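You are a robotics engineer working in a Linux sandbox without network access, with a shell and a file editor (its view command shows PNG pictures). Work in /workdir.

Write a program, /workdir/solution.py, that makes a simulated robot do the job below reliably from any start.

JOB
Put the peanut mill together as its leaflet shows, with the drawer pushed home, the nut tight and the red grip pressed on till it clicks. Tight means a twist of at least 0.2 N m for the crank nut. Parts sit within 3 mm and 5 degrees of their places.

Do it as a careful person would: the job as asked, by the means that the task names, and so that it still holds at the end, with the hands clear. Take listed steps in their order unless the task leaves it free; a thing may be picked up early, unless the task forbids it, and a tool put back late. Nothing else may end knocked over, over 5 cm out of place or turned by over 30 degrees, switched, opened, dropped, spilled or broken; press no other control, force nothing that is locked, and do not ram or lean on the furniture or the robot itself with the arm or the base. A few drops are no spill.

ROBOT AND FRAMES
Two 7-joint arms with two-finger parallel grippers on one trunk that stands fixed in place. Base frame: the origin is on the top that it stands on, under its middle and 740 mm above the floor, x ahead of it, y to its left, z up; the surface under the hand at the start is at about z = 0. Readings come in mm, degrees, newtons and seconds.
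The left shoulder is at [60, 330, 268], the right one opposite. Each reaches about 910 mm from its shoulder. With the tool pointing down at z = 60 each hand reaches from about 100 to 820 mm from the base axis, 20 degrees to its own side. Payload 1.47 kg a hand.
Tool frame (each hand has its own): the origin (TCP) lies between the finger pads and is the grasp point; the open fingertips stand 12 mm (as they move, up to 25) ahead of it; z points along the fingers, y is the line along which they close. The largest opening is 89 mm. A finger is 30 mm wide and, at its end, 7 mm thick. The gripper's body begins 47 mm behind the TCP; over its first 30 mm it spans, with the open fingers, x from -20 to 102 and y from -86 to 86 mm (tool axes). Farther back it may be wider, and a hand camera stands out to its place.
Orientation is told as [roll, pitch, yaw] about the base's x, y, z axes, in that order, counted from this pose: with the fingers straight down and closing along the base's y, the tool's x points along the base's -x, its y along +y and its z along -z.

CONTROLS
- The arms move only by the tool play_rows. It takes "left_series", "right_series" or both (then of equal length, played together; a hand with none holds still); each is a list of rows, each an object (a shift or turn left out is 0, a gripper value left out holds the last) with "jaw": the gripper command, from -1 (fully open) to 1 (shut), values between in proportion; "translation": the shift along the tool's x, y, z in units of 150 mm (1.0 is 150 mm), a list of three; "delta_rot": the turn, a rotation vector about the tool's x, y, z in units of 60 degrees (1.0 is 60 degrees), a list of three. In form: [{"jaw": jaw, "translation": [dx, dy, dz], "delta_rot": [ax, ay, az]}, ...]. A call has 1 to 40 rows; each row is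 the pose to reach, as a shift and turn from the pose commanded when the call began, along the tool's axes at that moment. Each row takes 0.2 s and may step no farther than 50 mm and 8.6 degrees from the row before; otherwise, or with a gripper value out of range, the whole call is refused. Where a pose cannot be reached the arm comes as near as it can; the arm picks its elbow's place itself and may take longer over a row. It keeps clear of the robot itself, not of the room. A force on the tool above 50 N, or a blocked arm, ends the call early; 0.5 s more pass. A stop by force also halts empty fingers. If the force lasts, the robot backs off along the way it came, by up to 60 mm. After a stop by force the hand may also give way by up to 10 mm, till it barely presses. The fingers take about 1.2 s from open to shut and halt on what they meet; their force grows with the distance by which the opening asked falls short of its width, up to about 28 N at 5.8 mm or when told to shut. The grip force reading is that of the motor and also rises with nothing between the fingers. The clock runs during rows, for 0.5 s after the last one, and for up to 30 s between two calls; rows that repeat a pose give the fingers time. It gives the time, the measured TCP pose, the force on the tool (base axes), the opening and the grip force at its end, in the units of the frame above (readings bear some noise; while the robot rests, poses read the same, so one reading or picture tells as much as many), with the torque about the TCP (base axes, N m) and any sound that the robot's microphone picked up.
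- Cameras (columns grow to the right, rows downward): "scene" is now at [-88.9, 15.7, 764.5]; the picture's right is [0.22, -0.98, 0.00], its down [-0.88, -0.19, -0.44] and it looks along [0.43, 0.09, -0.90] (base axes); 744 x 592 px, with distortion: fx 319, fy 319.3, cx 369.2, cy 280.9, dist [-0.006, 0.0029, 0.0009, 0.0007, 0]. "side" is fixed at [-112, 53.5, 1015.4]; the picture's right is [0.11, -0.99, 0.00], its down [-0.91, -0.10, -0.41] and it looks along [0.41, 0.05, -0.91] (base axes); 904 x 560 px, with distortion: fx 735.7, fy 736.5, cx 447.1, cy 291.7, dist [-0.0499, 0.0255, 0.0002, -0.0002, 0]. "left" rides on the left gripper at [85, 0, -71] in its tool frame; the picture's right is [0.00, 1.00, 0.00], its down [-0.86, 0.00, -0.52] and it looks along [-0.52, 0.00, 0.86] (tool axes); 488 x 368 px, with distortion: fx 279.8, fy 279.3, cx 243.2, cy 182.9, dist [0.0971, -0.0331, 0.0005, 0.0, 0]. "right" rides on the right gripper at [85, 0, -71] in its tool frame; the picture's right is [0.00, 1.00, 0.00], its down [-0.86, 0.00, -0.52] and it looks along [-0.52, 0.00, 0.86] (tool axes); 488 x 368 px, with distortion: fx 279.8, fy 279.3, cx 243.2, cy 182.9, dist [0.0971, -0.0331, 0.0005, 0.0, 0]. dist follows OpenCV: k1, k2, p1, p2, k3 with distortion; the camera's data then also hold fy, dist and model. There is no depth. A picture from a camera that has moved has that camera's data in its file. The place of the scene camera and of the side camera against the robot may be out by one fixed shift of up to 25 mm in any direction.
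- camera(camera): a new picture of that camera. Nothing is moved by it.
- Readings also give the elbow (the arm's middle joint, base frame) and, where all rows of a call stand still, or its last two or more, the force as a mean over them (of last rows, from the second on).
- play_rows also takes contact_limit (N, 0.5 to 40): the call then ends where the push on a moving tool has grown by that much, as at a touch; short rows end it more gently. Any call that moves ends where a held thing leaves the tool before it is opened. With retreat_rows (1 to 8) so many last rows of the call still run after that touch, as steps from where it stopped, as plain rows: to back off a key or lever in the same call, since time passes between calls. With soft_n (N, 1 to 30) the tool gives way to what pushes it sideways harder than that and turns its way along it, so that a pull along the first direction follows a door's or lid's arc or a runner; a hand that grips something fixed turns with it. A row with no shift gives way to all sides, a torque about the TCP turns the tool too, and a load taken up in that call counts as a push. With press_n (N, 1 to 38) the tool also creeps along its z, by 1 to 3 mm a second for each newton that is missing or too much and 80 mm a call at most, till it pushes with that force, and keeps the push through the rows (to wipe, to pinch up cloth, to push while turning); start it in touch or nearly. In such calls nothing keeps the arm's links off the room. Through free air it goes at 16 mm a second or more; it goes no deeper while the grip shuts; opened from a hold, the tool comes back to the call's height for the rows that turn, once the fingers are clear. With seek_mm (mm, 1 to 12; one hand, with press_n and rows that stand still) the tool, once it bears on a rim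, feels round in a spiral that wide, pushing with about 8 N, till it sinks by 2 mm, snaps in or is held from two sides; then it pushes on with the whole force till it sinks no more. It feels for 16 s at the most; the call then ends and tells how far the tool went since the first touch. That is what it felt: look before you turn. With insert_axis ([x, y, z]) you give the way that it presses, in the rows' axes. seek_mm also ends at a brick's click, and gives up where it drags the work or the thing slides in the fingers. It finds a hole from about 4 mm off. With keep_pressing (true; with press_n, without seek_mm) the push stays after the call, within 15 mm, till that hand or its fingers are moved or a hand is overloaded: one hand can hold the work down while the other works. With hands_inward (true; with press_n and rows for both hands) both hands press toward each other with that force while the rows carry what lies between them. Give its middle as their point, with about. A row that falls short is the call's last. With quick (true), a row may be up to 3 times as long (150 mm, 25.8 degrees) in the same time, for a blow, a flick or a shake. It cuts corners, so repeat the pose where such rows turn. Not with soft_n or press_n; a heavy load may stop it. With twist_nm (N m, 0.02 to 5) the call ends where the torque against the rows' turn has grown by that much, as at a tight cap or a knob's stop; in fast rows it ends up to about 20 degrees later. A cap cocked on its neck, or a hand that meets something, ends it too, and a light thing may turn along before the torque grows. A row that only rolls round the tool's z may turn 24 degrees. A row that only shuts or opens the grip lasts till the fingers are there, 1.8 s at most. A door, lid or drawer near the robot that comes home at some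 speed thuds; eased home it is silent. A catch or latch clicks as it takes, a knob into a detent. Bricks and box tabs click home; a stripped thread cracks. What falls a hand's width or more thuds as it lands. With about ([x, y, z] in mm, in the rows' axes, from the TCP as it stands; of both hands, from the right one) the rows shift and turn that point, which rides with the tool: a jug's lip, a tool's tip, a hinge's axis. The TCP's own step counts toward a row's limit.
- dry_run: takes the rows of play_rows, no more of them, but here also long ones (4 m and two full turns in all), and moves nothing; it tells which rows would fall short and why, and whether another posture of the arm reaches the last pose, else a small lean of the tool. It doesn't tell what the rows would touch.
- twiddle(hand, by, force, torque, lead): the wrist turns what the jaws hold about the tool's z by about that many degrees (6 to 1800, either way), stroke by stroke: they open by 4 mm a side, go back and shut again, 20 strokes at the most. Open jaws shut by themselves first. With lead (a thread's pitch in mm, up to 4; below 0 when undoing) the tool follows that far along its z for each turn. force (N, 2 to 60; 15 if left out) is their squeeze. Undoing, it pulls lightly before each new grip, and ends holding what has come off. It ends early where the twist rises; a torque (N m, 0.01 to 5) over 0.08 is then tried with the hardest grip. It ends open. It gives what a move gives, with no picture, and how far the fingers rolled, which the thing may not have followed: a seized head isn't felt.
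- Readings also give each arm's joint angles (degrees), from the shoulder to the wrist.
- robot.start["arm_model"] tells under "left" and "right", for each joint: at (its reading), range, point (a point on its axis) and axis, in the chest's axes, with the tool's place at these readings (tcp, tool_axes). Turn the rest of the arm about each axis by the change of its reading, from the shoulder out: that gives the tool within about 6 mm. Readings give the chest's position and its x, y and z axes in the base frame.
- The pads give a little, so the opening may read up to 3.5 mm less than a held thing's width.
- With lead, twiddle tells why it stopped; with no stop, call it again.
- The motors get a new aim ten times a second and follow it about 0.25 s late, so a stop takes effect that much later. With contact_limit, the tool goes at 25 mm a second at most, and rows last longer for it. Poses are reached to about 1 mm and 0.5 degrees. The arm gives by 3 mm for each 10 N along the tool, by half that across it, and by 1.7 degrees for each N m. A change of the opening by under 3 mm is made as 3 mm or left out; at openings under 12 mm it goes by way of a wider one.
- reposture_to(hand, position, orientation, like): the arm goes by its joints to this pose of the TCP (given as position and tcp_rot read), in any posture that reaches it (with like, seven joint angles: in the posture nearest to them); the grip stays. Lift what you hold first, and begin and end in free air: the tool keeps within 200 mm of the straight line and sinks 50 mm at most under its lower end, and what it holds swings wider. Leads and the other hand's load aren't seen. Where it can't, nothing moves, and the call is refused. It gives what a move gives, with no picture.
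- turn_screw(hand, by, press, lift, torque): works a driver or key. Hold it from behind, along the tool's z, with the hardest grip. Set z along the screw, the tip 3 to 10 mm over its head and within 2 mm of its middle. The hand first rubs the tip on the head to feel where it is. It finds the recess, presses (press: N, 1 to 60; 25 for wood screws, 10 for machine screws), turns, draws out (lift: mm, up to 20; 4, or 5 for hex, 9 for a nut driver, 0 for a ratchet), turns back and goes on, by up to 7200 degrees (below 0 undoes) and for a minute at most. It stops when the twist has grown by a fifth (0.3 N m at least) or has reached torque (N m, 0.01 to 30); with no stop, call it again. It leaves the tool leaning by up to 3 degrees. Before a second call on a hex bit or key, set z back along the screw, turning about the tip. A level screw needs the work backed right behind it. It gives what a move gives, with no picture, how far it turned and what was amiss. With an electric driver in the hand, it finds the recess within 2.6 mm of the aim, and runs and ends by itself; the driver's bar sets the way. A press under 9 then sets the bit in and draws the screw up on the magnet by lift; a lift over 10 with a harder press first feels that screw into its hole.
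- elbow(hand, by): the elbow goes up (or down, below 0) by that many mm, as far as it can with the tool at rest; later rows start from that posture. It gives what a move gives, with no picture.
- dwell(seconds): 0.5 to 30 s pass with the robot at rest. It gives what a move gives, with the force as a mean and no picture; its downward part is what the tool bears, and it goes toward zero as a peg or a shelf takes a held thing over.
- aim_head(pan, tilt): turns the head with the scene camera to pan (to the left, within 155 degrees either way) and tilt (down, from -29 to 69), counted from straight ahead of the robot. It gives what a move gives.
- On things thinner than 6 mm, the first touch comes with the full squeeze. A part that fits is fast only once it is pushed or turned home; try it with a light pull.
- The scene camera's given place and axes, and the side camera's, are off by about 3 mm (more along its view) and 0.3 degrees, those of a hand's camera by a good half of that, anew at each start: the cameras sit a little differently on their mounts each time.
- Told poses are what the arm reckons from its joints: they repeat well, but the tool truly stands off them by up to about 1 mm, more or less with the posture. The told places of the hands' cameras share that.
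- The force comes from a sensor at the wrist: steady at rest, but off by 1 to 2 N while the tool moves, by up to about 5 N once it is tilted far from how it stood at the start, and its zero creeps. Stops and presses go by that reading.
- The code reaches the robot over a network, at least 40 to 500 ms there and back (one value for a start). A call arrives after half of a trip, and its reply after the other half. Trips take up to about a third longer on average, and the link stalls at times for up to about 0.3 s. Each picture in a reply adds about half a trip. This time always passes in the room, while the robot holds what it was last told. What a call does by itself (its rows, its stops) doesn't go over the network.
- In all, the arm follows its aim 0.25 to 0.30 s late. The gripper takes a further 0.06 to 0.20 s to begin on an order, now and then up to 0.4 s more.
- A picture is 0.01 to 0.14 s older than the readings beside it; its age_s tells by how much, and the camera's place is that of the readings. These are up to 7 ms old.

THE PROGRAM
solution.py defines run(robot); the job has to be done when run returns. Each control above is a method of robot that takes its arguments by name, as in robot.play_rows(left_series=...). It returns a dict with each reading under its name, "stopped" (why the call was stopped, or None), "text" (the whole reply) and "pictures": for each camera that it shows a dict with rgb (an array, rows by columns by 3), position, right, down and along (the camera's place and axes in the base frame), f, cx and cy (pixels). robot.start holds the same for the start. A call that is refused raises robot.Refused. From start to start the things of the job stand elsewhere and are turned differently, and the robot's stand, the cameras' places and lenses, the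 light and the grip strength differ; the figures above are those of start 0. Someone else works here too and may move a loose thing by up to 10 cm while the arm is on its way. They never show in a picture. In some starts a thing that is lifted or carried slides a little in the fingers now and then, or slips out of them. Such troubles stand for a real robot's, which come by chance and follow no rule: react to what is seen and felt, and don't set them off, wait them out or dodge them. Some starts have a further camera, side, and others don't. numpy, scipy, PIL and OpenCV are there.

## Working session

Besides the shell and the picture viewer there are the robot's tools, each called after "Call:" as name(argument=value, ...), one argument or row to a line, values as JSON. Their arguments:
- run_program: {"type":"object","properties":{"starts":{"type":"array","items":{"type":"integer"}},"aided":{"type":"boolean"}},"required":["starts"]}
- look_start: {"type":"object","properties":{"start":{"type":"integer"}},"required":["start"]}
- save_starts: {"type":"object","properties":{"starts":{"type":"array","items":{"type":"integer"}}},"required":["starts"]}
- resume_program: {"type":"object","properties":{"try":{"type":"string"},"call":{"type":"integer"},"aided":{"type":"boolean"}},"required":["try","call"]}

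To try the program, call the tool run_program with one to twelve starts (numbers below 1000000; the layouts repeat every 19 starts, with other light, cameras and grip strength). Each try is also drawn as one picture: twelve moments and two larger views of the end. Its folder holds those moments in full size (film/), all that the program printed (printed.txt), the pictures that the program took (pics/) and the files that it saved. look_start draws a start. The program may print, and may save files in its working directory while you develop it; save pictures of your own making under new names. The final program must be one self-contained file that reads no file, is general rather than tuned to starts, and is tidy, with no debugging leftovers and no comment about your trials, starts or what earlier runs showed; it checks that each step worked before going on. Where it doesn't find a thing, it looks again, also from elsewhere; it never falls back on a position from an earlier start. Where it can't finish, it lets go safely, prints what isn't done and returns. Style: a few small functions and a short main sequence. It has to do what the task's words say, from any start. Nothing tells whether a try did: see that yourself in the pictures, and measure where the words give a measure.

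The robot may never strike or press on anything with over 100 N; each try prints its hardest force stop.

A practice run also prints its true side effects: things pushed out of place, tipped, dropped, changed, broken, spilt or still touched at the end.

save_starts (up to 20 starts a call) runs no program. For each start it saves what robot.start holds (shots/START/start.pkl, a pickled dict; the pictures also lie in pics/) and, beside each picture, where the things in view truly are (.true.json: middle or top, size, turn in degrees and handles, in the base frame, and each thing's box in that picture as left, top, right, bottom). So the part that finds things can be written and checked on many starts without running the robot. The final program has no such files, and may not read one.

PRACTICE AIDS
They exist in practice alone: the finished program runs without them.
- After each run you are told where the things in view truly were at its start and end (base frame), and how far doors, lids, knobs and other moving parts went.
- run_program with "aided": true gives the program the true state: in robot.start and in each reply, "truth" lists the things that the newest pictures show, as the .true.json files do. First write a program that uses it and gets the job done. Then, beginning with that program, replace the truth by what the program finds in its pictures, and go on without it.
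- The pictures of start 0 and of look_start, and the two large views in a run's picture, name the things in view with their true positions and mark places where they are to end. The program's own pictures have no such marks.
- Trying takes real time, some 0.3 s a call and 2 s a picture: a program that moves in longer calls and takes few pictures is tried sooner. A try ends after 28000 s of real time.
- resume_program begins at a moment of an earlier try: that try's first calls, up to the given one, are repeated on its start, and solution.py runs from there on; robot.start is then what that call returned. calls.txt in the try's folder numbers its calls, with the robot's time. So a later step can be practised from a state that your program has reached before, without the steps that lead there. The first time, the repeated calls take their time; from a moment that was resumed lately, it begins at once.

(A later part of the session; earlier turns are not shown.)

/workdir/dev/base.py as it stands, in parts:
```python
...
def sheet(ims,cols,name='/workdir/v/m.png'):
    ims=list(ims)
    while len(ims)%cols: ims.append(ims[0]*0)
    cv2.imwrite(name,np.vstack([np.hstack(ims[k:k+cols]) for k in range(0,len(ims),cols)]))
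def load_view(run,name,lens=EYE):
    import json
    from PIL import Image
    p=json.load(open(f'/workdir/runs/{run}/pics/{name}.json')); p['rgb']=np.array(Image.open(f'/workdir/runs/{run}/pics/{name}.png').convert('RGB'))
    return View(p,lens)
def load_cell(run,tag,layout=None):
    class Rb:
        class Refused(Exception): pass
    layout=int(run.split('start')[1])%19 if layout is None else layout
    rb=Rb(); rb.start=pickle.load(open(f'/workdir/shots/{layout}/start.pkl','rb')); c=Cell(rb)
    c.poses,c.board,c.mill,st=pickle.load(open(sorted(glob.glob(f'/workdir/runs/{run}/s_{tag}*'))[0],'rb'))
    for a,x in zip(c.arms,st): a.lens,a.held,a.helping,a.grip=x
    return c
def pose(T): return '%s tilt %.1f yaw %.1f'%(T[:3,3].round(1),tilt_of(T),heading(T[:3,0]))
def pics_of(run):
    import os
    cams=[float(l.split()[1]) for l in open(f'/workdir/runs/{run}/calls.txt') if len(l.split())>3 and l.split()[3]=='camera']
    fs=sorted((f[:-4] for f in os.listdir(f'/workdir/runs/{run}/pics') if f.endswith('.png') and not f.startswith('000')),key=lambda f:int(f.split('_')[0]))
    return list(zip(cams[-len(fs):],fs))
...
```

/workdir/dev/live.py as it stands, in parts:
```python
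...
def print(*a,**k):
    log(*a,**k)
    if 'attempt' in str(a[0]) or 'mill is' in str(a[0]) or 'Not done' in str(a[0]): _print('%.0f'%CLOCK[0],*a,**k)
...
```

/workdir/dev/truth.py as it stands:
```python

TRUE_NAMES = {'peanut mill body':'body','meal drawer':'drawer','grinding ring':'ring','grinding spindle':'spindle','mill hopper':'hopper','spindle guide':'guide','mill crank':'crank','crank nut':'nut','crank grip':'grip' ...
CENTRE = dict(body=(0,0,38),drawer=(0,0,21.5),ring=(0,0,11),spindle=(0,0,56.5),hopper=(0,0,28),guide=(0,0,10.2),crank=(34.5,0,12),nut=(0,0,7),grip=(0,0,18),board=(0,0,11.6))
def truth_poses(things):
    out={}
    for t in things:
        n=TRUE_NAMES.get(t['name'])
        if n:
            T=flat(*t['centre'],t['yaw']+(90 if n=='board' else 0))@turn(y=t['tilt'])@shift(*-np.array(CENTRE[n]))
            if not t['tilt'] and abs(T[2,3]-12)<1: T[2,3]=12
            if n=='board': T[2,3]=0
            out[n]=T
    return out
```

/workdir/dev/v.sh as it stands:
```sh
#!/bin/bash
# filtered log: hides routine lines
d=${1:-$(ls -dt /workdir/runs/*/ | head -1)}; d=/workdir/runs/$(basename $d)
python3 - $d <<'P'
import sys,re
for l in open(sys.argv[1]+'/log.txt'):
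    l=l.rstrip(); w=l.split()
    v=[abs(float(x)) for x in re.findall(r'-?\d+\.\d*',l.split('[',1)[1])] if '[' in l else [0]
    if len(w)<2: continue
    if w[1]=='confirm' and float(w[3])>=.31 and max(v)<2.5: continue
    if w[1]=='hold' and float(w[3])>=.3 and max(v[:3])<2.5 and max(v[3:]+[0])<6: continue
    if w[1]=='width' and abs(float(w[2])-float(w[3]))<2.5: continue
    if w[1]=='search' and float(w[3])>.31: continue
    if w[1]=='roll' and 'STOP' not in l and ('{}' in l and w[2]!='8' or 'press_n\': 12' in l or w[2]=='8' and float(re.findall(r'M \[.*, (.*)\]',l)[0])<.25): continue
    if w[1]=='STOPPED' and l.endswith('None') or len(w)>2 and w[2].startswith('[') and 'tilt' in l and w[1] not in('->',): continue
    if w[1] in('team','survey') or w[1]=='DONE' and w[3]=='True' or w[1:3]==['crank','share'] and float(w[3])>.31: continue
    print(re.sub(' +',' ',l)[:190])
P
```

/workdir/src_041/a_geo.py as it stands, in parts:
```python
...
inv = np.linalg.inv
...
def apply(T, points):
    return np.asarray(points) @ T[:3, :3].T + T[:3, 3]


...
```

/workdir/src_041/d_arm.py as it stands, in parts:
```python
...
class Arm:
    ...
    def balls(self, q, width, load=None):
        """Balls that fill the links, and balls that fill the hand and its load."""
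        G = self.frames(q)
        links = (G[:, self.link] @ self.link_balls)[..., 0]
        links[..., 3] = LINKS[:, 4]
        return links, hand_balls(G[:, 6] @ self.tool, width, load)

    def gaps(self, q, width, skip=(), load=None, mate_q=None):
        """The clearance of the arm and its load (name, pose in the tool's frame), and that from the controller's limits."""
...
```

Call:
run_program(
  starts=[81,82,83,84,85,86,87,88,89,90,91,92],
)

```text
start 81: the program ran to its end; ended at 898 s after 523 calls; force stops 0; side effects: none; picture: runs/042_start81/film.png
truly, at the start (base frame, mm): peanut mill body middle [351.0, 83.0, 50.0], turned 168.0 degrees; meal drawer middle [245.0, 325.0, 34.0], turned 14.0 degrees; grinding ring middle [280.0, -231.0, 23.0], turned -125.0 degrees; grinding spindle middle [487.0, 87.0, 69.0], turned 178.0 degrees; mill hopper middle [348.0, 487.0, 40.0], turned 44.0 degrees; spindle guide middle [443.0, 325.0, 22.0], turned -89.0 degrees; mill crank middle [348.0, -174.0, 24.0], turned 100.0 degrees; crank nut middle [488.0, 35.0, 19.0], turned -105.0 degrees; crank grip middle [202.0, 61.0, 25.0], turned 158.0 degrees; lid finial middle [440.0, 117.0, 647.0], turned -90.0 degrees; peanut mill leaflet middle [642.0, 100.0, 133.0], turned -90.0 degrees; peanut mill board middle [346.0, 118.0, 12.0], turned -88.0 degrees; new year tray board middle [560.0, -53.0, 626.0], turned -90.0 degrees; roast peanut dish middle [452.0, -209.0, 649.0], turned -90.0 degrees; new year tray middle [580.0, -35.0, 643.0], turned -90.0 degrees; window lid middle [590.0, 212.0, 661.0], turned -90.0 degrees
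truly, at the end (base frame, mm): peanut mill body middle [351.0, 83.0, 50.0], turned 168.0 degrees; meal drawer middle [355.0, 103.0, 46.0], turned 168.0 degrees; grinding ring middle [351.0, 83.0, 89.0], turned -108.0 degrees; grinding spindle middle [350.0, 83.0, 126.0], turned -14.0 degrees; mill hopper middle [350.0, 83.0, 116.0], turned 5.0 degrees; spindle guide middle [350.0, 83.0, 147.0], turned -74.0 degrees; mill crank middle [318.0, 90.0, 171.0], turned 167.0 degrees; crank nut middle [349.0, 83.0, 179.0], turned 90.0 degrees; crank grip middle [283.0, 98.0, 185.0], turned 91.0 degrees; peanut mill board middle [346.0, 118.0, 12.0], turned -88.0 degrees
248 ring, attempt 1: the fingers missed the ring
898 The mill is put together.

start 82: the program ran to its end; ended at 916 s after 536 calls; force stops 0; side effects: none; picture: runs/042_start82/film.png
truly, at the start (base frame, mm): peanut mill body middle [358.0, -39.0, 50.0], turned 45.0 degrees; meal drawer middle [316.0, 232.0, 34.0], turned -81.0 degrees; grinding ring middle [195.0, -137.0, 23.0], turned 2.0 degrees; grinding spindle middle [493.0, -148.0, 69.0], turned -100.0 degrees; mill hopper middle [528.0, 289.0, 40.0], turned 93.0 degrees; spindle guide middle [448.0, 157.0, 22.0], turned -91.0 degrees; mill crank middle [356.0, -251.0, 24.0], turned 152.0 degrees; crank nut middle [496.0, -45.0, 19.0], turned -14.0 degrees; crank grip middle [267.0, -312.0, 25.0], turned 139.0 degrees; lid finial middle [440.0, 17.0, 647.0], turned -90.0 degrees; roast peanut dish middle [452.0, -309.0, 649.0], turned -90.0 degrees; peanut mill board middle [361.0, 3.0, 12.0], turned -91.0 degrees; new year tray board middle [560.0, -153.0, 626.0], turned -90.0 degrees; window lid middle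 [590.0, 112.0, 661.0], turned -90.0 degrees; green pea dish middle [452.0, -403.0, 649.0], turned -90.0 degrees; new year tray middle [580.0, -135.0, 643.0], turned -90.0 degrees
truly, at the end (base frame, mm): peanut mill body middle [352.0, -34.0, 50.0], turned 45.0 degrees; meal drawer middle [367.0, -48.0, 46.0], turned 45.0 degrees; grinding ring middle [352.0, -33.0, 89.0], turned 21.0 degrees; grinding spindle middle [352.0, -33.0, 126.0], turned 105.0 degrees; mill hopper middle [352.0, -33.0, 116.0], turned 57.0 degrees; spindle guide middle [352.0, -33.0, 147.0], turned -72.0 degrees; mill crank middle [376.0, -9.0, 171.0], turned 46.0 degrees; crank nut middle [353.0, -33.0, 179.0], turned -38.0 degrees; crank grip middle [400.0, 16.0, 186.0], turned -103.0 degrees
916 The mill is put together.

start 83: the program ran to its end; ended at 946 s after 586 calls; force stops 0; side effects: none; picture: runs/042_start83/film.png
truly, at the start (base frame, mm): peanut mill body middle [359.0, 16.0, 50.0], turned -63.0 degrees; meal drawer middle [261.0, 290.0, 34.0], turned 47.0 degrees; grinding ring middle [207.0, -139.0, 23.0], turned -50.0 degrees; grinding spindle middle [515.0, -211.0, 69.0], turned 117.0 degrees; mill hopper middle [474.0, 372.0, 40.0], turned 146.0 degrees; spindle guide middle [460.0, 187.0, 22.0], turned -94.0 degrees; mill crank middle [451.0, -287.0, 24.0], turned -49.0 degrees; crank nut middle [485.0, 18.0, 19.0], turned 39.0 degrees; crank grip middle [142.0, -181.0, 13.0], turned -28.0 degrees; roast peanut dish middle [452.0, -259.0, 649.0], turned -90.0 degrees; peanut mill leaflet middle [642.0, 50.0, 133.0], turned -90.0 degrees; peanut mill board middle [362.0, 44.0, 12.0], turned -90.0 degrees; green pea dish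 middle [452.0, -353.0, 649.0], turned -90.0 degrees; new year tray board middle [560.0, -103.0, 626.0], turned -90.0 degrees
truly, at the end (base frame, mm): peanut mill body middle [359.0, 16.0, 50.0], turned -63.0 degrees; meal drawer middle [342.0, 7.0, 46.0], turned -63.0 degrees; grinding ring middle [360.0, 17.0, 89.0], turned -18.0 degrees; grinding spindle middle [360.0, 15.0, 126.0], turned 117.0 degrees; mill hopper middle [360.0, 16.0, 116.0], turned 125.0 degrees; spindle guide middle [360.0, 15.0, 147.0], turned -74.0 degrees; mill crank middle [375.0, -15.0, 171.0], turned -63.0 degrees; crank nut middle [360.0, 14.0, 179.0], turned -86.0 degrees; crank grip middle [391.0, -46.0, 185.0], turned -90.0 degrees
230 ring, attempt 1: the ring slipped out
946 The mill is put together.

start 84: the program ran to its end; ended at 2895 s after 1176 calls; force stops 0; side effects: none; picture: runs/042_start84/film.png
truly, at the start (base frame, mm): peanut mill body middle [412.0, -31.0, 50.0], turned -11.0 degrees; meal drawer middle [307.0, 238.0, 34.0], turned 146.0 degrees; grinding ring middle [176.0, 81.0, 18.0], turned 90.0 degrees; grinding spindle middle [511.0, -119.0, 22.0], turned 136.0 degrees; mill hopper middle [485.0, 317.0, 40.0], turned 100.0 degrees; spindle guide middle [451.0, 160.0, 22.0], turned -90.0 degrees; mill crank middle [429.0, -291.0, 24.0], turned 79.0 degrees; crank nut middle [318.0, -336.0, 19.0], turned -147.0 degrees; crank grip middle [117.0, -218.0, 13.0], turned -43.0 degrees; peanut mill board middle [366.0, 5.0, 12.0], turned -90.0 degrees; new year tray board middle [560.0, -153.0, 626.0], turned -90.0 degrees; peanut mill leaflet middle [642.0, 1.0, 133.0], turned -90.0 degrees; new year tray middle [580.0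, -135.0, 643.0], turned -90.0 degrees
truly, at the end (base frame, mm): peanut mill body middle [412.0, -31.0, 50.0], turned -11.0 degrees; meal drawer middle [409.0, -51.0, 46.0], turned -11.0 degrees; grinding ring middle [412.0, -31.0, 89.0], turned -144.0 degrees; grinding spindle middle [540.0, -126.0, 22.0], turned 12.0 degrees; mill hopper middle [485.0, 317.0, 40.0], turned 100.0 degrees; spindle guide middle [451.0, 160.0, 22.0], turned -90.0 degrees; mill crank middle [429.0, -291.0, 24.0], turned 79.0 degrees; crank nut middle [318.0, -336.0, 19.0], turned -147.0 degrees; crank grip middle [117.0, -218.0, 13.0], turned -43.0 degrees
235 ring, attempt 1: the ring is not where it was
338 spindle, attempt 1: the spindle slipped out
693 spindle, attempt 2: the spindle is nowhere to be seen
1009 spindle, attempt 3: the spindle is nowhere to be seen
1326 spindle, attempt 4: the spindle is nowhere to be seen
1643 spindle, attempt 5: the spindle is nowhere to be seen
1956 spindle, attempt 6: the spindle is nowhere to be seen
2271 spindle, attempt 7: the spindle is nowhere to be seen
2584 spindle, attempt 8: the spindle is nowhere to be seen
2886 spindle, attempt 9: the spindle is nowhere to be seen
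2895 Not done: spindle, hopper, guide, crank, nut, grip

start 85: the program ran to its end; ended at 879 s after 551 calls; force stops 0; side effects: none; picture: runs/042_start85/film.png
truly, at the start (base frame, mm): peanut mill body middle [360.0, 0.0, 50.0], turned -90.0 degrees; meal drawer middle [283.0, 163.0, 34.0], turned 144.0 degrees; grinding ring middle [259.0, -125.0, 23.0], turned 10.0 degrees; grinding spindle middle [367.0, -344.0, 69.0], turned 72.0 degrees; mill hopper middle [459.0, 330.0, 40.0], turned -153.0 degrees; spindle guide middle [455.0, 155.0, 22.0], turned -90.0 degrees; mill crank middle [430.0, -330.0, 24.0], turned 67.0 degrees; crank nut middle [351.0, -116.0, 19.0], turned 87.0 degrees; crank grip middle [164.0, -352.0, 13.0], turned 73.0 degrees; lid finial middle [440.0, 17.0, 647.0], turned -90.0 degrees; roast peanut dish middle [452.0, -309.0, 649.0], turned -90.0 degrees; new year tray board middle [560.0, -153.0, 626.0], turned -90.0 degrees; green pea dish middle [452.0, -403.0, 649.0], turned -90.0 degrees; peanut mill board middle [370.0, 0.0, 12.0], turned -90.0 degrees; peanut mill leaflet middle [642.0, 0.0, 133.0], turned -90.0 degrees
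truly, at the end (base frame, mm): peanut mill body middle [360.0, 0.0, 50.0], turned -90.0 degrees; meal drawer middle [340.0, 0.0, 46.0], turned -90.0 degrees; grinding ring middle [361.0, 0.0, 89.0], turned 14.0 degrees; grinding spindle middle [360.0, -1.0, 126.0], turned 28.0 degrees; mill hopper middle [360.0, -1.0, 116.0], turned 155.0 degrees; spindle guide middle [360.0, -1.0, 147.0], turned -97.0 degrees; mill crank middle [360.0, -35.0, 170.0], turned -91.0 degrees; crank nut middle [360.0, -2.0, 179.0], turned -31.0 degrees; crank grip middle [360.0, -70.0, 185.0], turned -99.0 degrees
128 drawer, attempt 1: the drawer is not where it was
879 The mill is put together.

start 86: the program ran to its end; ended at 932 s after 529 calls; force stops 0; side effects: none; picture: runs/042_start86/film.png
truly, at the start (base frame, mm): peanut mill body middle [310.0, 0.0, 50.0], turned -90.0 degrees; meal drawer middle [194.0, 141.0, 34.0], turned 78.0 degrees; grinding ring middle [190.0, -6.0, 23.0], turned -168.0 degrees; grinding spindle middle [280.0, -339.0, 69.0], turned -133.0 degrees; mill hopper middle [430.0, 316.0, 40.0], turned 74.0 degrees; spindle guide middle [405.0, 155.0, 22.0], turned -90.0 degrees; mill crank middle [449.0, -123.0, 24.0], turned 97.0 degrees; crank nut middle [360.0, -234.0, 19.0], turned -48.0 degrees; crank grip middle [181.0, -66.0, 25.0], turned 178.0 degrees; peanut mill board middle [320.0, 0.0, 12.0], turned -90.0 degrees; peanut mill leaflet middle [592.0, 0.0, 133.0], turned -90.0 degrees; window lid middle [540.0, 112.0, 661.0], turned -90.0 degrees; new year tray board middle [510.0, -153.0, 626.0], turned -90.0 degrees; new year tray middle [530.0, -135.0, 643.0], turned -90.0 degrees; lid finial middle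 [390.0, 17.0, 647.0], turned -90.0 degrees; roast peanut dish middle [402.0, -309.0, 649.0], turned -90.0 degrees
truly, at the end (base frame, mm): peanut mill body middle [310.0, 0.0, 50.0], turned -90.0 degrees; meal drawer middle [290.0, 0.0, 46.0], turned -90.0 degrees; grinding ring middle [311.0, 0.0, 89.0], turned -156.0 degrees; grinding spindle middle [310.0, -1.0, 126.0], turned 149.0 degrees; mill hopper middle [311.0, -1.0, 116.0], turned 52.0 degrees; spindle guide middle [310.0, -1.0, 147.0], turned -98.0 degrees; mill crank middle [311.0, -34.0, 171.0], turned -90.0 degrees; crank nut middle [310.0, -1.0, 179.0], turned -80.0 degrees; crank grip middle [311.0, -69.0, 185.0], turned 165.0 degrees
196 drawer, attempt 1: the drawer is not where it was
932 The mill is put together.

start 87: the program ran to its end; ended at 909 s after 567 calls; force stops 0; side effects: none; picture: runs/042_start87/film.png
truly, at the start (base frame, mm): peanut mill body middle [375.0, -30.0, 50.0], turned 167.0 degrees; meal drawer middle [258.0, 183.0, 34.0], turned -75.0 degrees; grinding ring middle [225.0, -35.0, 23.0], turned -45.0 degrees; grinding spindle middle [508.0, 23.0, 69.0], turned 148.0 degrees; mill hopper middle [322.0, 319.0, 40.0], turned -131.0 degrees; spindle guide middle [455.0, 155.0, 22.0], turned -90.0 degrees; mill crank middle [326.0, -157.0, 24.0], turned -165.0 degrees; crank nut middle [485.0, -347.0, 19.0], turned -147.0 degrees; crank grip middle [286.0, -361.0, 25.0], turned 73.0 degrees; lid finial middle [440.0, 17.0, 647.0], turned -90.0 degrees; roast peanut dish middle [452.0, -309.0, 649.0], turned -90.0 degrees; green pea dish middle [452.0, -403.0, 649.0], turned -90.0 degrees; new year tray board middle [560.0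, -153.0, 626.0], turned -90.0 degrees; peanut mill board middle [370.0, 0.0, 12.0], turned -90.0 degrees; new year tray middle [580.0, -135.0, 643.0], turned -90.0 degrees; peanut mill leaflet middle [642.0, 0.0, 133.0], turned -90.0 degrees
truly, at the end (base frame, mm): peanut mill body middle [375.0, -30.0, 50.0], turned 167.0 degrees; meal drawer middle [380.0, -11.0, 46.0], turned 167.0 degrees; grinding ring middle [375.0, -30.0, 89.0], turned -54.0 degrees; grinding spindle middle [375.0, -30.0, 126.0], turned -135.0 degrees; mill hopper middle [375.0, -30.0, 116.0], turned 161.0 degrees; spindle guide middle [375.0, -30.0, 147.0], turned -81.0 degrees; mill crank middle [343.0, -22.0, 171.0], turned 166.0 degrees; crank nut middle [374.0, -30.0, 179.0], turned 74.0 degrees; crank grip middle [308.0, -14.0, 186.0], turned 38.0 degrees
398 crank, attempt 1: the fingers missed the crank
909 The mill is put together.

start 88: the program ran to its end; ended at 930 s after 528 calls; force stops 0; side effects: none; picture: runs/042_start88/film.png
truly, at the start (base frame, mm): peanut mill body middle [337.0, -41.0, 50.0], turned 114.0 degrees; meal drawer middle [292.0, 193.0, 34.0], turned 64.0 degrees; grinding ring middle [183.0, -171.0, 18.0], turned 124.0 degrees; grinding spindle middle [479.0, -92.0, 69.0], turned -135.0 degrees; mill hopper middle [337.0, 339.0, 40.0], turned 77.0 degrees; spindle guide middle [466.0, 179.0, 22.0], turned 5.0 degrees; mill crank middle [355.0, -320.0, 24.0], turned -170.0 degrees; crank nut middle [320.0, -216.0, 19.0], turned 107.0 degrees; crank grip middle [164.0, -19.0, 13.0], turned 155.0 degrees; lid finial middle [440.0, 17.0, 647.0], turned -90.0 degrees; roast peanut dish middle [452.0, -309.0,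 649.0], turned -90.0 degrees; green pea dish middle [452.0, -403.0, 649.0], turned -90.0 degrees; peanut mill board middle [370.0, 0.0, 12.0], turned -90.0 degrees; new year tray board middle [560.0, -153.0, 626.0], turned -90.0 degrees; window lid middle [590.0, 112.0, 661.0], turned -90.0 degrees; new year tray middle [580.0, -135.0, 643.0], turned -90.0 degrees
truly, at the end (base frame, mm): peanut mill body middle [337.0, -41.0, 50.0], turned 114.0 degrees; meal drawer middle [356.0, -33.0, 46.0], turned 114.0 degrees; grinding ring middle [337.0, -40.0, 89.0], turned -147.0 degrees; grinding spindle middle [336.0, -40.0, 126.0], turned 168.0 degrees; mill hopper middle [337.0, -40.0, 116.0], turned 37.0 degrees; spindle guide middle [336.0, -40.0, 147.0], turned -17.0 degrees; mill crank middle [323.0, -9.0, 171.0], turned 114.0 degrees; crank nut middle [336.0, -39.0, 179.0], turned 128.0 degrees; crank grip middle [308.0, 23.0, 185.0], turned -19.0 degrees
324 hopper, attempt 1: the fingers missed the hopper
930 The mill is put together.

start 89: the program ran to its end; ended at 1151 s after 599 calls; force stops 0; side effects: none; picture: runs/042_start89/film.png
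truly, at the start (base frame, mm): peanut mill body middle [319.0, -336.0, 50.0], turned -38.0 degrees; meal drawer middle [299.0, 29.0, 34.0], turned 104.0 degrees; grinding ring middle [207.0, -170.0, 23.0], turned -79.0 degrees; grinding spindle middle [392.0, -186.0, 69.0], turned -130.0 degrees; mill hopper middle [467.0, 293.0, 40.0], turned -113.0 degrees; spindle guide middle [455.0, 155.0, 22.0], turned -90.0 degrees; mill crank middle [492.0, -277.0, 24.0], turned 33.0 degrees; crank nut middle [516.0, -159.0, 19.0], turned -83.0 degrees; crank grip middle [224.0, -63.0, 25.0], turned 19.0 degrees; lid finial middle [440.0, 17.0, 647.0], turned -90.0 degrees; roast peanut dish middle [452.0, -309.0, 649.0], turned -90.0 degrees; green pea dish middle [452.0, -403.0, 649.0], turned -90.0 degrees; peanut mill board middle [370.0, 0.0, 12.0], turned -90.0 degrees; new year tray board middle [560.0, -153.0, 626.0], turned -90.0 degrees; peanut roll dish middle [452.0, -497.0, 649.0], turned -90.0 degrees; new year tray middle [580.0, -135.0, 643.0], turned -90.0 degrees
truly, at the end (base frame, mm): peanut mill body middle [320.0, -336.0, 50.0], turned -38.0 degrees; meal drawer middle [309.0, -353.0, 46.0], turned -38.0 degrees; grinding ring middle [320.0, -336.0, 89.0], turned -86.0 degrees; grinding spindle middle [321.0, -337.0, 126.0], turned 19.0 degrees; mill hopper middle [321.0, -337.0, 116.0], turned 169.0 degrees; spindle guide middle [321.0, -337.0, 147.0], turned -158.0 degrees; mill crank middle [347.0, -357.0, 171.0], turned -38.0 degrees; crank nut middle [321.0, -337.0, 179.0], turned 25.0 degrees; crank grip middle [374.0, -379.0, 186.0], turned -147.0 degrees
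265 drawer, attempt 1: the drawer is not where it was
1150 The mill is put together.

start 90: the program ran to its end; ended at 2837 s after 1068 calls; force stops 0; side effects: pressed on leaflet ledges with the arm or base; picture: runs/042_start90/film.png
truly, at the start (base frame, mm): peanut mill body middle [395.0, -13.0, 50.0], turned 44.0 degrees; meal drawer middle [201.0, -60.0, 34.0], turned 168.0 degrees; grinding ring middle [260.0, -221.0, 23.0], turned 90.0 degrees; grinding spindle middle [488.0, -282.0, 69.0], turned -124.0 degrees; mill hopper middle [467.0, 303.0, 40.0], turned 79.0 degrees; spindle guide middle [432.0, 155.0, 22.0], turned -88.0 degrees; mill crank middle [392.0, -151.0, 24.0], turned 17.0 degrees; crank nut middle [334.0, -249.0, 19.0], turned -31.0 degrees; crank grip middle [226.0, -307.0, 25.0], turned -80.0 degrees; peanut mill board middle [353.0, -3.0, 12.0], turned -88.0 degrees; peanut mill leaflet middle [645.0, -45.0, 133.0], turned -90.0 degrees; new year tray board middle [560.0, -153.0, 626.0], turned -90.0 degrees
truly, at the end (base frame, mm): peanut mill body middle [395.0, -13.0, 50.0], turned 44.0 degrees; meal drawer middle [410.0, -27.0, 46.0], turned 44.0 degrees; grinding ring middle [395.0, -12.0, 89.0], turned 105.0 degrees; grinding spindle middle [395.0, -13.0, 126.0], turned -80.0 degrees; mill hopper middle [512.0, 21.0, 49.0], turned 89.0 degrees; spindle guide middle [432.0, 155.0, 22.0], turned -88.0 degrees; mill crank middle [392.0, -151.0, 24.0], turned 17.0 degrees; crank nut middle [334.0, -249.0, 19.0], turned -31.0 degrees; crank grip middle [223.0, -308.0, 25.0], turned -135.0 degrees
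324 hopper, attempt 1: the hopper slipped out
688 hopper, attempt 2: the hopper is nowhere to be seen
1025 hopper, attempt 3: the hopper is nowhere to be seen
1362 hopper, attempt 4: the hopper is nowhere to be seen
1688 hopper, attempt 5: the hopper is nowhere to be seen
2026 hopper, attempt 6: the hopper is nowhere to be seen
2363 hopper, attempt 7: the hopper is nowhere to be seen
2688 hopper, attempt 8: the hopper is nowhere to be seen
2798 hopper, attempt 9: no hand can take the hopper in a way that suits its place
2837 Not done: hopper, guide, crank, nut, grip

start 91: the program ran to its end; ended at 959 s after 525 calls; force stops 0; side effects: none; picture: runs/042_start91/film.png
truly, at the start (base frame, mm): peanut mill body middle [437.0, -92.0, 50.0], turned 8.0 degrees; meal drawer middle [207.0, 115.0, 34.0], turned -122.0 degrees; grinding ring middle [307.0, -285.0, 23.0], turned 104.0 degrees; grinding spindle middle [415.0, -310.0, 69.0], turned 102.0 degrees; mill hopper middle [347.0, 257.0, 40.0], turned 21.0 degrees; spindle guide middle [496.0, 278.0, 22.0], turned -111.0 degrees; mill crank middle [442.0, -387.0, 24.0], turned 3.0 degrees; crank nut middle [313.0, -69.0, 19.0], turned -81.0 degrees; crank grip middle [175.0, -195.0, 18.0], turned -150.0 degrees; lid finial middle [440.0, -33.0, 647.0], turned -90.0 degrees; peanut mill board middle [370.0, -50.0, 12.0], turned -90.0 degrees; peanut roll dish middle [452.0, -547.0, 649.0], turned -90.0 degrees; new year tray board middle [560.0, -203.0, 626.0], turned -90.0 degrees; new year tray middle [580.0, -185.0, 643.0], turned -90.0 degrees; green pea dish middle [452.0, -453.0, 649.0], turned -90.0 degrees; peanut mill leaflet middle [642.0, -50.0, 133.0], turned -90.0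 degrees
truly, at the end (base frame, mm): peanut mill body middle [437.0, -92.0, 50.0], turned 8.0 degrees; meal drawer middle [441.0, -112.0, 46.0], turned 8.0 degrees; grinding ring middle [438.0, -92.0, 89.0], turned 113.0 degrees; grinding spindle middle [438.0, -92.0, 126.0], turned -174.0 degrees; mill hopper middle [439.0, -92.0, 116.0], turned 1.0 degrees; spindle guide middle [438.0, -92.0, 147.0], turned -113.0 degrees; mill crank middle [471.0, -87.0, 171.0], turned 8.0 degrees; crank nut middle [439.0, -91.0, 179.0], turned 22.0 degrees; crank grip middle [506.0, -82.0, 185.0], turned -75.0 degrees
438 crank, attempt 1: the crank slipped out
499 crank, attempt 2: the crank slipped out
958 The mill is put together.

start 92: the program ran to its end; ended at 1073 s after 612 calls; force stops 1, the hardest at 50 N; side effects: none; picture: runs/042_start92/film.png
truly, at the start (base frame, mm): peanut mill body middle [301.0, 70.0, 50.0], turned -90.0 degrees; meal drawer middle [146.0, -64.0, 34.0], turned 10.0 degrees; grinding ring middle [136.0, -177.0, 21.0], turned -103.0 degrees; grinding spindle middle [342.0, -44.0, 69.0], turned 88.0 degrees; mill hopper middle [347.0, 371.0, 40.0], turned -7.0 degrees; spindle guide middle [223.0, 359.0, 22.0], turned -1.0 degrees; mill crank middle [321.0, -127.0, 24.0], turned -114.0 degrees; crank nut middle [381.0, -163.0, 19.0], turned 168.0 degrees; crank grip middle [195.0, 41.0, 25.0], turned 175.0 degrees; peanut mill leaflet middle [592.0, 50.0, 133.0], turned -90.0 degrees; peanut mill board middle [311.0, 70.0, 12.0], turned -90.0 degrees; lid finial middle [390.0, 67.0, 647.0], turned -90.0 degrees; new year tray board middle [510.0, -103.0, 626.0], turned -90.0 degrees; new year tray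 middle [530.0, -85.0, 643.0], turned -90.0 degrees; window lid middle [540.0, 162.0, 661.0], turned -90.0 degrees; roast peanut dish middle [402.0, -259.0, 649.0], turned -90.0 degrees
truly, at the end (base frame, mm): peanut mill body middle [302.0, 70.0, 50.0], turned -90.0 degrees; meal drawer middle [282.0, 70.0, 46.0], turned -90.0 degrees; grinding ring middle [302.0, 69.0, 89.0], turned 113.0 degrees; grinding spindle middle [302.0, 69.0, 126.0], turned 29.0 degrees; mill hopper middle [303.0, 69.0, 116.0], turned -30.0 degrees; spindle guide middle [302.0, 69.0, 147.0], turned -94.0 degrees; mill crank middle [303.0, 36.0, 171.0], turned -90.0 degrees; crank nut middle [302.0, 68.0, 179.0], turned -166.0 degrees; crank grip middle [303.0, 0.0, 185.0], turned 4.0 degrees; peanut mill board middle [311.0, 70.0, 12.0], turned -90.0 degrees
159 drawer, attempt 1: the grip slipped out
406 guide, attempt 1: the guide slipped out
458 guide, attempt 2: the fingers missed the guide
890 grip, attempt 1: the left arm finds no way
1073 The mill is put together.
```

```bash
cd /workdir; cp -r src src_042; echo == 84; dev/v.sh 042_start84 | head -70; ls runs/042_start84/*.jpg | head -30
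```

```text
== 84
141 clasp drawer right tilt 0/0 [306.27 239.19 12. ] tilt 0.0 yaw 145.7
168 confirm body 0.18 [-0.8 0. -0. ]
170 confirm body 0.04 [-0.3 0.1 -0. ]
201 line right miss 6.4 [-0.1 -1.3 0. ] stopped
218 confirm drawer 0.26 [1.2 1.3 0.1]
231 clasp ring right tilt 16/0 [178.26 81.45 5.99] tilt 16.2 yaw -1.8
235 confirm ring 0.03 [-1.2 1.5 -0. ]
235 ring, attempt 1: the ring is not where it was
242 confirm ring 0.02 [-1.1 -0.1 0. ]
242 look_round ring
260 -> True [145.26 160.74 0. ] tilt 0.0 yaw 0.0
266 clasp ring right tilt 0/0 [145.26 160.74 0. ] tilt 0.0 yaw 0.0
300 touch ring h 66.4 miss [-0.3 0.1 6.4] F [ 0.3 -0.1 -1.5]
303 sunk h 65.9 [-0.7 -0.4 3.3]
313 confirm spindle 0.30 [-0.5 0.9 -0.1]
313 clasp spindle left tilt 7/90 [ 475. -161.21 29.03] tilt 96.9 yaw -130.1
338 SLIP reposture_to spindle [ 424.39 -126.47 110.29] tilt 85.1 yaw 104.1
338 spindle, attempt 1: the spindle slipped out
345 confirm body 0.23 [ 0.5 -0.6 -0. ]
345 look_round body
362 -> True [412.81 -30.76 12. ] tilt 0.0 yaw -11.1
370 confirm spindle 0.04 [-1.3 1.8 0. ]
370 look_round spindle
394 search spindle 0.11
394 -> False False
450 search spindle 0.12
450 look_round spindle
502 search spindle 0.10
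502 -> False False
502 look_round spindle [600 380 0]
536 search spindle 0.12
536 -> False False
536 look_round spindle [ 600 -380 0]
558 search spindle 0.10
558 -> False False
558 look_round spindle [370 600 0]
578 search spindle 0.06
578 -> False False
578 look_round spindle [ 370 -520 0]
597 search spindle 0.18
597 -> False False
597 look_round spindle [ 20 130 0]
617 search spindle 0.16
617 -> False False
617 look_round spindle [ 20 -130 0]
645 search spindle 0.19
645 -> False False
645 look_round spindle [610 620 0]
674 search spindle 0.06
674 -> False False
674 look_round spindle [130 620 0]
693 search spindle 0.12
693 -> False False
693 spindle, attempt 2: the spindle is nowhere to be seen
755 search spindle 0.12
755 look_round spindle
810 search spindle 0.10
810 -> False False
810 look_round spindle [600 380 0]
846 search spindle 0.10
846 -> False False
846 look_round spindle [ 600 -380 0]
869 search spindle 0.09
869 -> False False
869 look_round spindle [370 600 0]
889 search spindle 0.09
889 -> False False
889 look_round spindle [ 370 -520 0]
909 search spindle 0.10
909 -> False False
runs/042_start84/o000_body_168.jpg
runs/042_start84/o001_body_170.jpg
runs/042_start84/o002_drawer_218.jpg
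runs/042_start84/o003_drawer_218.jpg
runs/042_start84/o004_ring_235.jpg
runs/042_start84/o005_ring_242.jpg
runs/042_start84/o006_body_345.jpg
runs/042_start84/o007_spindle_370.jpg
```

```bash
cd /workdir; echo == 90; dev/v.sh 042_start90 | awk '$1>280' | grep -v "search\|look_round hopper \[" | cut -c1-200| head -90; ls runs/042_start90/*.jpg | head -30
```

```text
== 90
291 touch spindle h 56.4 miss [ 0.1 -0.4 4.9] F [ 0.4 0.1 -1.4]
291 sunk h 56.4 [ 0.4 0.1 -1.4]
304 clasp hopper left tilt 0/0 [467.57 303.78 12. ] tilt 0.0 yaw -0.5
324 SLIP reposture_to hopper [402.48 -6.4 202.84] tilt 0.4 yaw -15.4
324 hopper, attempt 1: the hopper slipped out
330 confirm body 0.50 [ 0.3 3. -0. ]
331 confirm hopper 0.13 [ 1.1 -2.3 -0.2]
331 look_round hopper
350 -> False False
421 look_round hopper
476 -> False False
518 -> False False
541 -> False False
563 -> False False
584 -> False False
611 -> False False
642 -> False False
656 STOPPED [-25. -20. 0. 145. 0. 55. 120.] [-34. 11. 0. 115. 7. 47. 141.] [-29. 6. -3. 121. 7. 47. 139.] stopped (left hand): the arm was blocked (forearm on something outside); the command
656 STOP left reposture_to stopped (left hand): the arm was blocked (forearm on something outside); the commanded pose is now the measured one
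670 -> False False
688 -> False False
688 hopper, attempt 2: the hopper is nowhere to be seen
702 confirm body 0.49 [-0.7 -3.1 -0. ]
757 look_round hopper
811 -> False False
854 -> False False
877 -> False False
900 -> False False
921 -> False False
948 -> False False
978 -> False False
993 STOPPED [-25. -20. 0. 145. 0. 55. 120.] [-34. 11. 0. 115. 7. 47. 141.] [-29. 6. -3. 121. 7. 47. 139.] stopped (left hand): the arm was blocked (forearm on something outside); the command
993 STOP left reposture_to stopped (left hand): the arm was blocked (forearm on something outside); the commanded pose is now the measured one
1006 -> False False
1025 -> False False
1025 hopper, attempt 3: the hopper is nowhere to be seen
1097 look_round hopper
1147 -> False False
1190 -> False False
1214 -> False False
1236 -> False False
1257 -> False False
1284 -> False False
1316 -> False False
1331 STOPPED [-25. -20. 0. 145. 0. 55. 120.] [-34. 11. 0. 115. 7. 47. 141.] [-29. 6. -3. 121. 7. 47. 139.] stopped (left hand): the arm was blocked (forearm on something outside); the comman
1331 STOP left reposture_to stopped (left hand): the arm was blocked (forearm on something outside); the commanded pose is now the measured one
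1343 -> False False
1362 -> False False
1362 hopper, attempt 4: the hopper is nowhere to be seen
1432 look_round hopper
1485 -> False False
1528 -> False False
1552 -> False False
1575 -> False False
1598 -> False False
1625 -> False False
1654 -> False False
1668 STOPPED [-25. -20. 0. 145. 0. 55. 120.] [-34. 11. 0. 115. 7. 47. 141.] [-30. 7. -3. 119. 7. 48. 138.] stopped (left hand): the arm was blocked (forearm on something outside); the comman
1668 STOP left reposture_to stopped (left hand): the arm was blocked (forearm on something outside); the commanded pose is now the measured one
1670 STOPPED [-30. 7. -3. 119. 7. 48. 138.] [-27. 27. 1. 104. 3. 82. -87.] [-30. 7. -3. 119. 7. 50. 130.] stopped (left hand): the arm was blocked (forearm on something outside); the command
1670 STOP left reposture_to stopped (left hand): the arm was blocked (forearm on something outside); the commanded pose is now the measured one
1672 -> False False
1688 -> False False
1688 hopper, attempt 5: the hopper is nowhere to be seen
1757 look_round hopper
1799 -> False False
1849 -> False False
1873 -> False False
1896 -> False False
1917 -> False False
1945 -> False False
1978 -> False False
1994 STOPPED [-25. -20. 0. 145. 0. 55. 120.] [-34. 11. 0. 115. 7. 47. 141.] [-29. 6. -3. 121. 7. 47. 139.] stopped (left hand): the arm was blocked (forearm on something outside); the comman
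1994 STOP left reposture_to stopped (left hand): the arm was blocked (forearm on something outside); the commanded pose is now the measured one
2007 -> False False
2026 -> False False
2026 hopper, attempt 6: the hopper is nowhere to be seen
2095 look_round hopper
2146 -> False False
2188 -> False False
2211 -> False False
2234 -> False False
2256 -> False False
2284 -> False False
2315 -> False False
2331 STOPPED [-25. -20. 0. 145. 0. 55. 120.] [-34. 11. 0. 115. 7. 47. 141.] [-29. 6. -3. 121. 7. 47. 139.] stopped (left hand): the arm was blocked (forearm on something outside); the comman
2331 STOP left reposture_to stopped (left hand): the arm was blocked (forearm on something outside); the commanded pose is now the measured one
2344 -> False False
2363 -> False False
2363 hopper, attempt 7: the hopper is nowhere to be seen
runs/042_start90/o000_body_161.jpg
runs/042_start90/o001_body_164.jpg
runs/042_start90/o002_drawer_203.jpg
runs/042_start90/o003_drawer_203.jpg
runs/042_start90/o004_hopper_331.jpg
```

```bash
cd /workdir; echo == 92; dev/v.sh 042_start92 | cut -c1-200
```

```text
== 92
135 clasp grip right tilt 8/90 [184.76 26.4 22.56] tilt 82.1 yaw 52.1
155 set_down grip
159 SLIP reposture_to grip [418.19 -9.59 83.06] tilt 82.3 yaw -29.1
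159 drawer, attempt 1: the grip slipped out
168 clasp drawer right tilt 0/0 [145.98 -64.61 12. ] tilt 0.0 yaw 9.8
190 confirm body 0.25 [-0.1 0.1 -0. ]
217 line right miss 6.0 [-1.3 0.3 -0.3] stopped
242 clasp ring left tilt 30/15 [ 140.38 -176.86 10.6 ] tilt 25.9 yaw 0.1
278 touch ring h 67.0 miss [-0.4 -0.1 7. ] F [ 0.3 -0.9 -1.9]
280 STOP left play_rows stopped in row 7 (left hand): the force on the tool passed its limit at 50 N (the readings are from after the stop); the commanded pose is now the mea
280 sunk h 66.6 [-0.6 -1.8 -0.1]
290 clasp spindle left tilt 0/0 [341.4 -44.47 12. ] tilt 0.0 yaw -0.0
322 touch spindle h 57.6 miss [-0.1 -0.3 6.1] F [ 0.2 -0.4 -0.4]
323 sunk h 57.6 [ 0.4 -0.4 0.5]
334 clasp hopper left tilt 0/0 [347.22 371.16 12. ] tilt 0.0 yaw -0.1
354 hold hopper 0.31 slid 0.43 [-0.6 -2.1 6.2] [ 3. -1. -2.]
369 touch hopper h 75.9 miss [-0.1 0.5 5.9] F [ 0.1 -0.1 0.2]
371 sunk h 75.9 [-0.1 0.2 0.5]
385 clasp guide right tilt 15/15 [224.39 356.94 12. ] tilt 0.0 yaw -0.8
406 SLIP reposture_to guide [353.91 261.12 52.45] tilt 12.9 yaw -38.8
406 guide, attempt 1: the guide slipped out
428 confirm guide 0.07 [-0.1 -0.4 0. ]
428 look_round guide
442 -> True [314.46 296.68 12. ] tilt 0.0 yaw 75.9
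442 clasp guide left tilt 0/0 [314.46 296.68 12. ] tilt 0.0 yaw 75.9
458 guide, attempt 2: the fingers missed the guide
474 confirm guide 0.08 [-1. -0.6 0.1]
474 look_round guide
489 -> True [307.3 358.48 12. ] tilt 0.0 yaw 77.2
489 clasp guide right tilt 15/15 [307.3 358.48 12. ] tilt 0.0 yaw 77.2
520 confirm spindle 0.28 [ 0.7 -0.6 -0. ]
531 touch guide h 125.1 miss [-0.1 0.2 6.3] F [-0.2 0.1 0.1]
533 sunk h 125.1 [-0.3 0.3 0.1]
543 clasp crank right tilt 0/0 [334.22 -97.67 12. ] tilt 0.0 yaw -114.8
571 touch crank h 160.5 miss [ 0.2 0.5 19.1] F [0. 0.4 0.2]
573 sunk h 160.4 [-0.2 0.6 0.3]
580 roll 70 {'press_n': 2} z 192.8 F [ 0.1 0.5 -0.9] M [-0.01, 0.06, 0.01] q7 -60
586 sunk h 148.5 [-0.1 0.6 0. ]
593 crank yaw -53.2 share 0.53 3
598 crank yaw -53.1 share 0.52 3
599 crank yaw -53.2 share 0.52 3
618 roll 7 {'twist_nm': 0.1} z 186.6 F [ 0.2 -0.5 0.3] M [0.06, 0.05, 0.01] q7 -14
625 crank yaw -60.3 share 0.61 3
628 clasp nut left tilt 0/0 [ 379.87 -164.21 12. ] tilt 0.0 yaw 0.0
672 touch nut h 164.6 miss [-0.1 0.4 4.6] F [ 0.1 -0.3 0.7]
672 sunk h 164.6 [ 0.1 -0.3 0.7]
696 line left miss 5.1 [ 0.7 -1.1 3.4] []
713 line left miss 5.0 [ 0.1 -1.2 3.5] []
728 line left miss 4.2 [1.1 0. 3.9] []
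745 line left miss 4.3 [ 0.2 -0.4 3.8] []
761 line left miss 4.5 [ 0.5 -0.5 3.2] []
778 line left miss 5.0 [ 0.1 -0.2 3.8] []
794 roll 320 {'press_n': 12, 'twist_nm': 0.1} z 200.3 F [-1. -0.9 0.9] M [0.04, 0.2, -0.07] q7 -100 STOP
807 roll 8 {} z 202.3 F [3. 2. 0.2] M [0.13, 0.06, 0.34] q7 -26
827 crank yaw -61.8 share 0.59 3
830 confirm grip 0.38 [-5.7 2.8 -0.1]
830 clasp grip left tilt 8/90 [412.18 -6.67 22.65] tilt 82.3 yaw -26.8
861 confirm crank 0.30 [1.3 0.5 0.4]
882 touch grip h 156.0 miss [ 0.3 -0.7 4.5] F [ 0.9 -1.5 1.8]
882 sunk h 156.0 [ 0.9 -1.5 1.8]
890 REFUSED reposture_to [ 6. 23. -2. 127. 68. 105. -153.] [ 14. 15. -24. 154. 70. 160. -165.] it found no way there; nothing moved [33.]
890 REFUSED reposture_to [ 6. 23. -2. 127. 68. 105. -153.] [ -26. 44. 28. 133. 77. 148. -131.] it found no way there; nothing moved [42.]
890 grip, attempt 1: the left arm finds no way
906 REFUSED reposture_to [ 6. 23. -2. 127. 68. 105. -153.] [ 14. 15. -24. 154. 70. 160. -165.] it found no way there; nothing moved [33.]
906 REFUSED reposture_to [ 6. 23. -2. 127. 68. 105. -153.] [ -26. 44. 28. 133. 77. 148. -131.] it found no way there; nothing moved [42.]
906 confirm body 0.00 [0. 0. 0.]
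906 look_round body
906 REFUSED reposture_to [ 6. 23. -2. 127. 68. 105. -153.] [ 14. 15. -24. 154. 70. 160. -165.] it found no way there; nothing moved [33.]
906 REFUSED reposture_to [ 6. 23. -2. 127. 68. 105. -153.] [ -26. 44. 28. 133. 77. 148. -131.] it found no way there; nothing moved [42.]
931 -> True [301.86 68.92 12. ] tilt 0.0 yaw -89.8
940 crank yaw -63.1 share 0.42 3
948 confirm crank 0.25 [-0.4 0.1 0. ]
972 line left miss 3.3 [ 0.6 -0.8 0.9] stopped
973 line right miss 1.5 [1.1 0.5 0. ] stopped
981 HEARD snap
1004 crank yaw -63.0 share 0.62 3
1027 roll 27 {'twist_nm': 0.1} z 200.6 F [0.3 0.1 0. ] M [-0.03, 0.07, 0.01] q7 -32
1034 crank yaw -90.4 share 0.48 3
1044 roll 0 {'twist_nm': 0.1} z 201.7 F [-0.1 0.3 -0.3] M [0.08, 0.04, 0.01] q7 -31
1060 roll 0 {'twist_nm': 0.1} z 201.7 F [-0.3 0. 0.2] M [0.03, 0.02, 0.01] q7 59
1073 The mill is put together.
```

```bash
cd /workdir; ls runs/042_start90/film runs/042_start84/film | tr '\n' ' '; python - <<'E'
import cv2,glob,numpy as np
a=cv2.imread('/workdir/runs/042_start90/film.png'); b=cv2.imread('/workdir/runs/042_start84/film.png')
print(a.shape)
fa=sorted(glob.glob('/workdir/runs/042_start90/film/*.png')); fb=sorted(glob.glob('/workdir/runs/042_start84/film/*.png'))
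ims=[cv2.imread(f) for f in (fa[-1],fb[-1],fa[3],fa[5])]
cv2.imwrite('/workdir/v/m.png',np.vstack([np.hstack(ims[:2]),np.hstack(ims[2:])]))
E
```

```text
runs/042_start84/film: 00_0s.png 01_69s.png 02_152s.png 03_260s.png 04_389s.png 05_652s.png 06_975s.png 07_1234s.png 08_1538s.png 09_2047s.png 10_2535s.png 11_2895s.png  runs/042_start90/film: 00_0s.png 01_77s.png 02_160s.png 03_248s.png 04_372s.png 05_638s.png 06_1046s.png 07_1324s.png 08_1634s.png 09_2034s.png 10_2508s.png 11_2837s.png (1000, 1280, 3)
```

View /workdir/v/m.png

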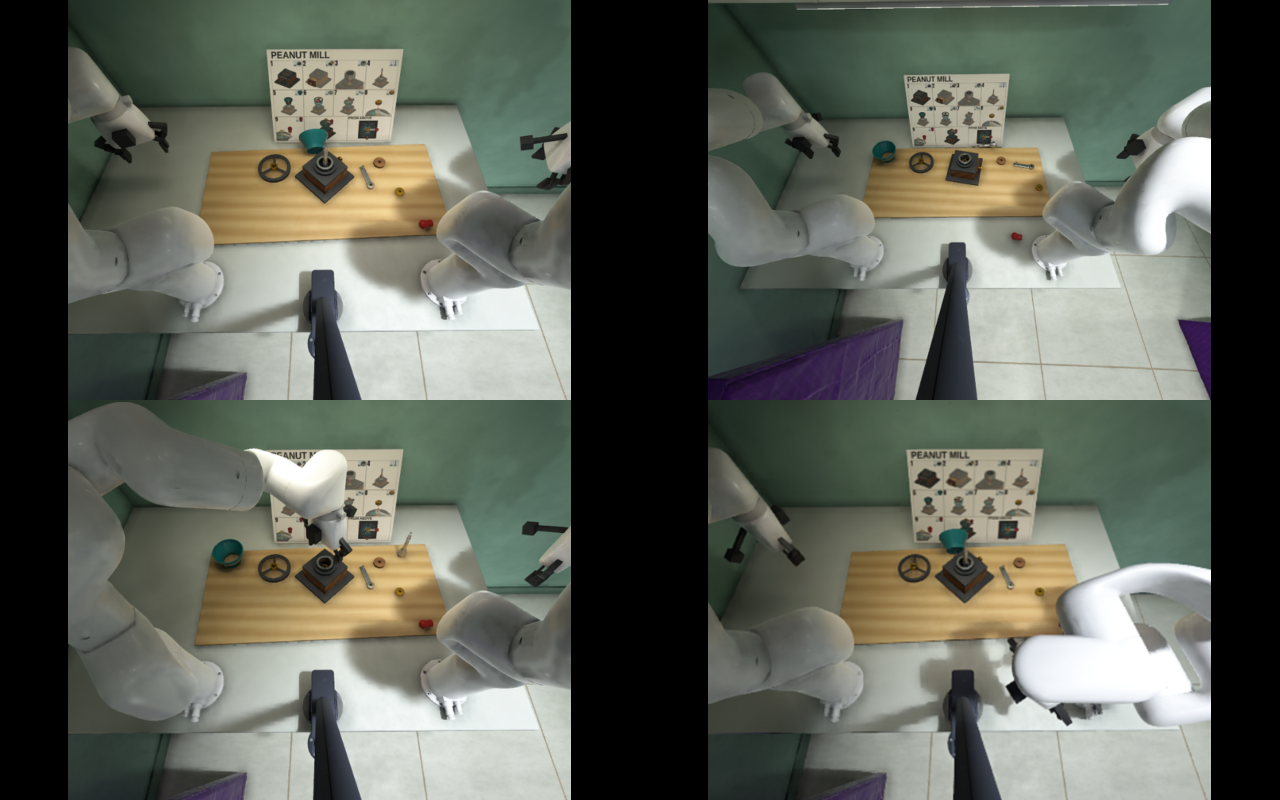

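```bash
cd /workdir/dev; cat > /tmp/a.py <<'E'
import sys; sys.path.insert(0,'/workdir/dev')
from base import *
ims=[]
for run,t0,t1 in ('042_start90',332,351),('042_start84',371,395):
    P=[p for p in pics_of(run) if t0<p[0]<t1]; print(P)
    for t,f in P[:3]: ims.append((255*(load_view(run,f).rgb[:,:,::-1]/255)**.7).astype(np.uint8))
run='042_start90'
P=[p for p in pics_of(run) if 645<p[0]<690]; print(P)
for t,f in P[:6]: ims.append((255*(load_view(run,f).rgb[:,:,::-1]/255)**.7).astype(np.uint8))
sheet(ims,3)
c=load_cell(run,'spindle'); a=c.arms[0]; q=np.array([[-29,6,-3,121,7,47,139.]])
l,h=a.balls(q,88); print(pose(c.board)); print(np.c_[l[0],apply(inv(c.board),l[0,:,:3])].round()); print(a.gaps(q,88))
E
python /tmp/a.py; grep -o '"name": "[^"]*"' -h /workdir/shots/*/pics/*.true.json | sort | uniq -c | sort -rn | head -40
```

```text
[(336.8, '205_left'), (341.2, '208_left'), (349.9, '214_right')]
[(373.8, '223_right'), (384.6, '229_left'), (394.2, '236_right')]
[(664.0, '327_left'), (670.0, '330_left'), (677.5, '334_left'), (684.0, '336_left'), (687.8, '338_left')]
[353.8  -3.1  -0. ] tilt 0.0 yaw 2.2
[[  60.  330.   38.   62. -281.  344.   38.]
 [  60.  330.  108.   62. -281.  344.  108.]
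 [  60.  330.  178.   62. -281.  344.  178.]
 [  77.  299.  268.   55. -265.  313.  268.]
 [  43.  360.  268.   55. -297.  375.  268.]
 [  66.  333.  338.   62. -274.  347.  338.]
 [  73.  337.  407.   62. -268.  350.  407.]
 [  93.  349.  485.   60. -247.  362.  485.]
 [ 150.  343.  554.   52. -191.  353.  554.]
 [ 113.  402.  554.   52. -225.  414.  554.]
 [ 198.  414.  579.   55. -140.  422.  579.]
 [ 238.  439.  543.   55.  -99.  446.  543.]
 [ 279.  465.  507.   55.  -57.  470.  507.]
 [ 324.  493.  479.   58.  -11.  497.  479.]
 [ 365.  519.  443.   58.   31.  521.  443.]
 [ 423.  514.  413.   45.   88.  514.  413.]
 [ 381.  571.  407.   45.   49.  572.  407.]
 [ 462.  587.  418.   42.  131.  586.  418.]
 [ 469.  587.  368.   42.  137.  585.  368.]]
(array([22.15]), array([154.81]))
     76 "name": "spindle guide"
     76 "name": "peanut mill body"
     76 "name": "peanut mill board"
     76 "name": "mill hopper"
     76 "name": "mill crank"
     76 "name": "meal drawer"
     76 "name": "grinding spindle"
     76 "name": "grinding ring"
     76 "name": "crank nut"
     76 "name": "crank grip"
     72 "name": "new year tray board"
     60 "name": "peanut mill leaflet"
     44 "name": "roast peanut dish"
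     44 "name": "lid finial"
     24 "name": "green pea dish"
     20 "name": "window lid"
     16 "name": "new year tray"
     12 "name": "peanut roll dish"
      8 "name": "sesame ball dish"
```

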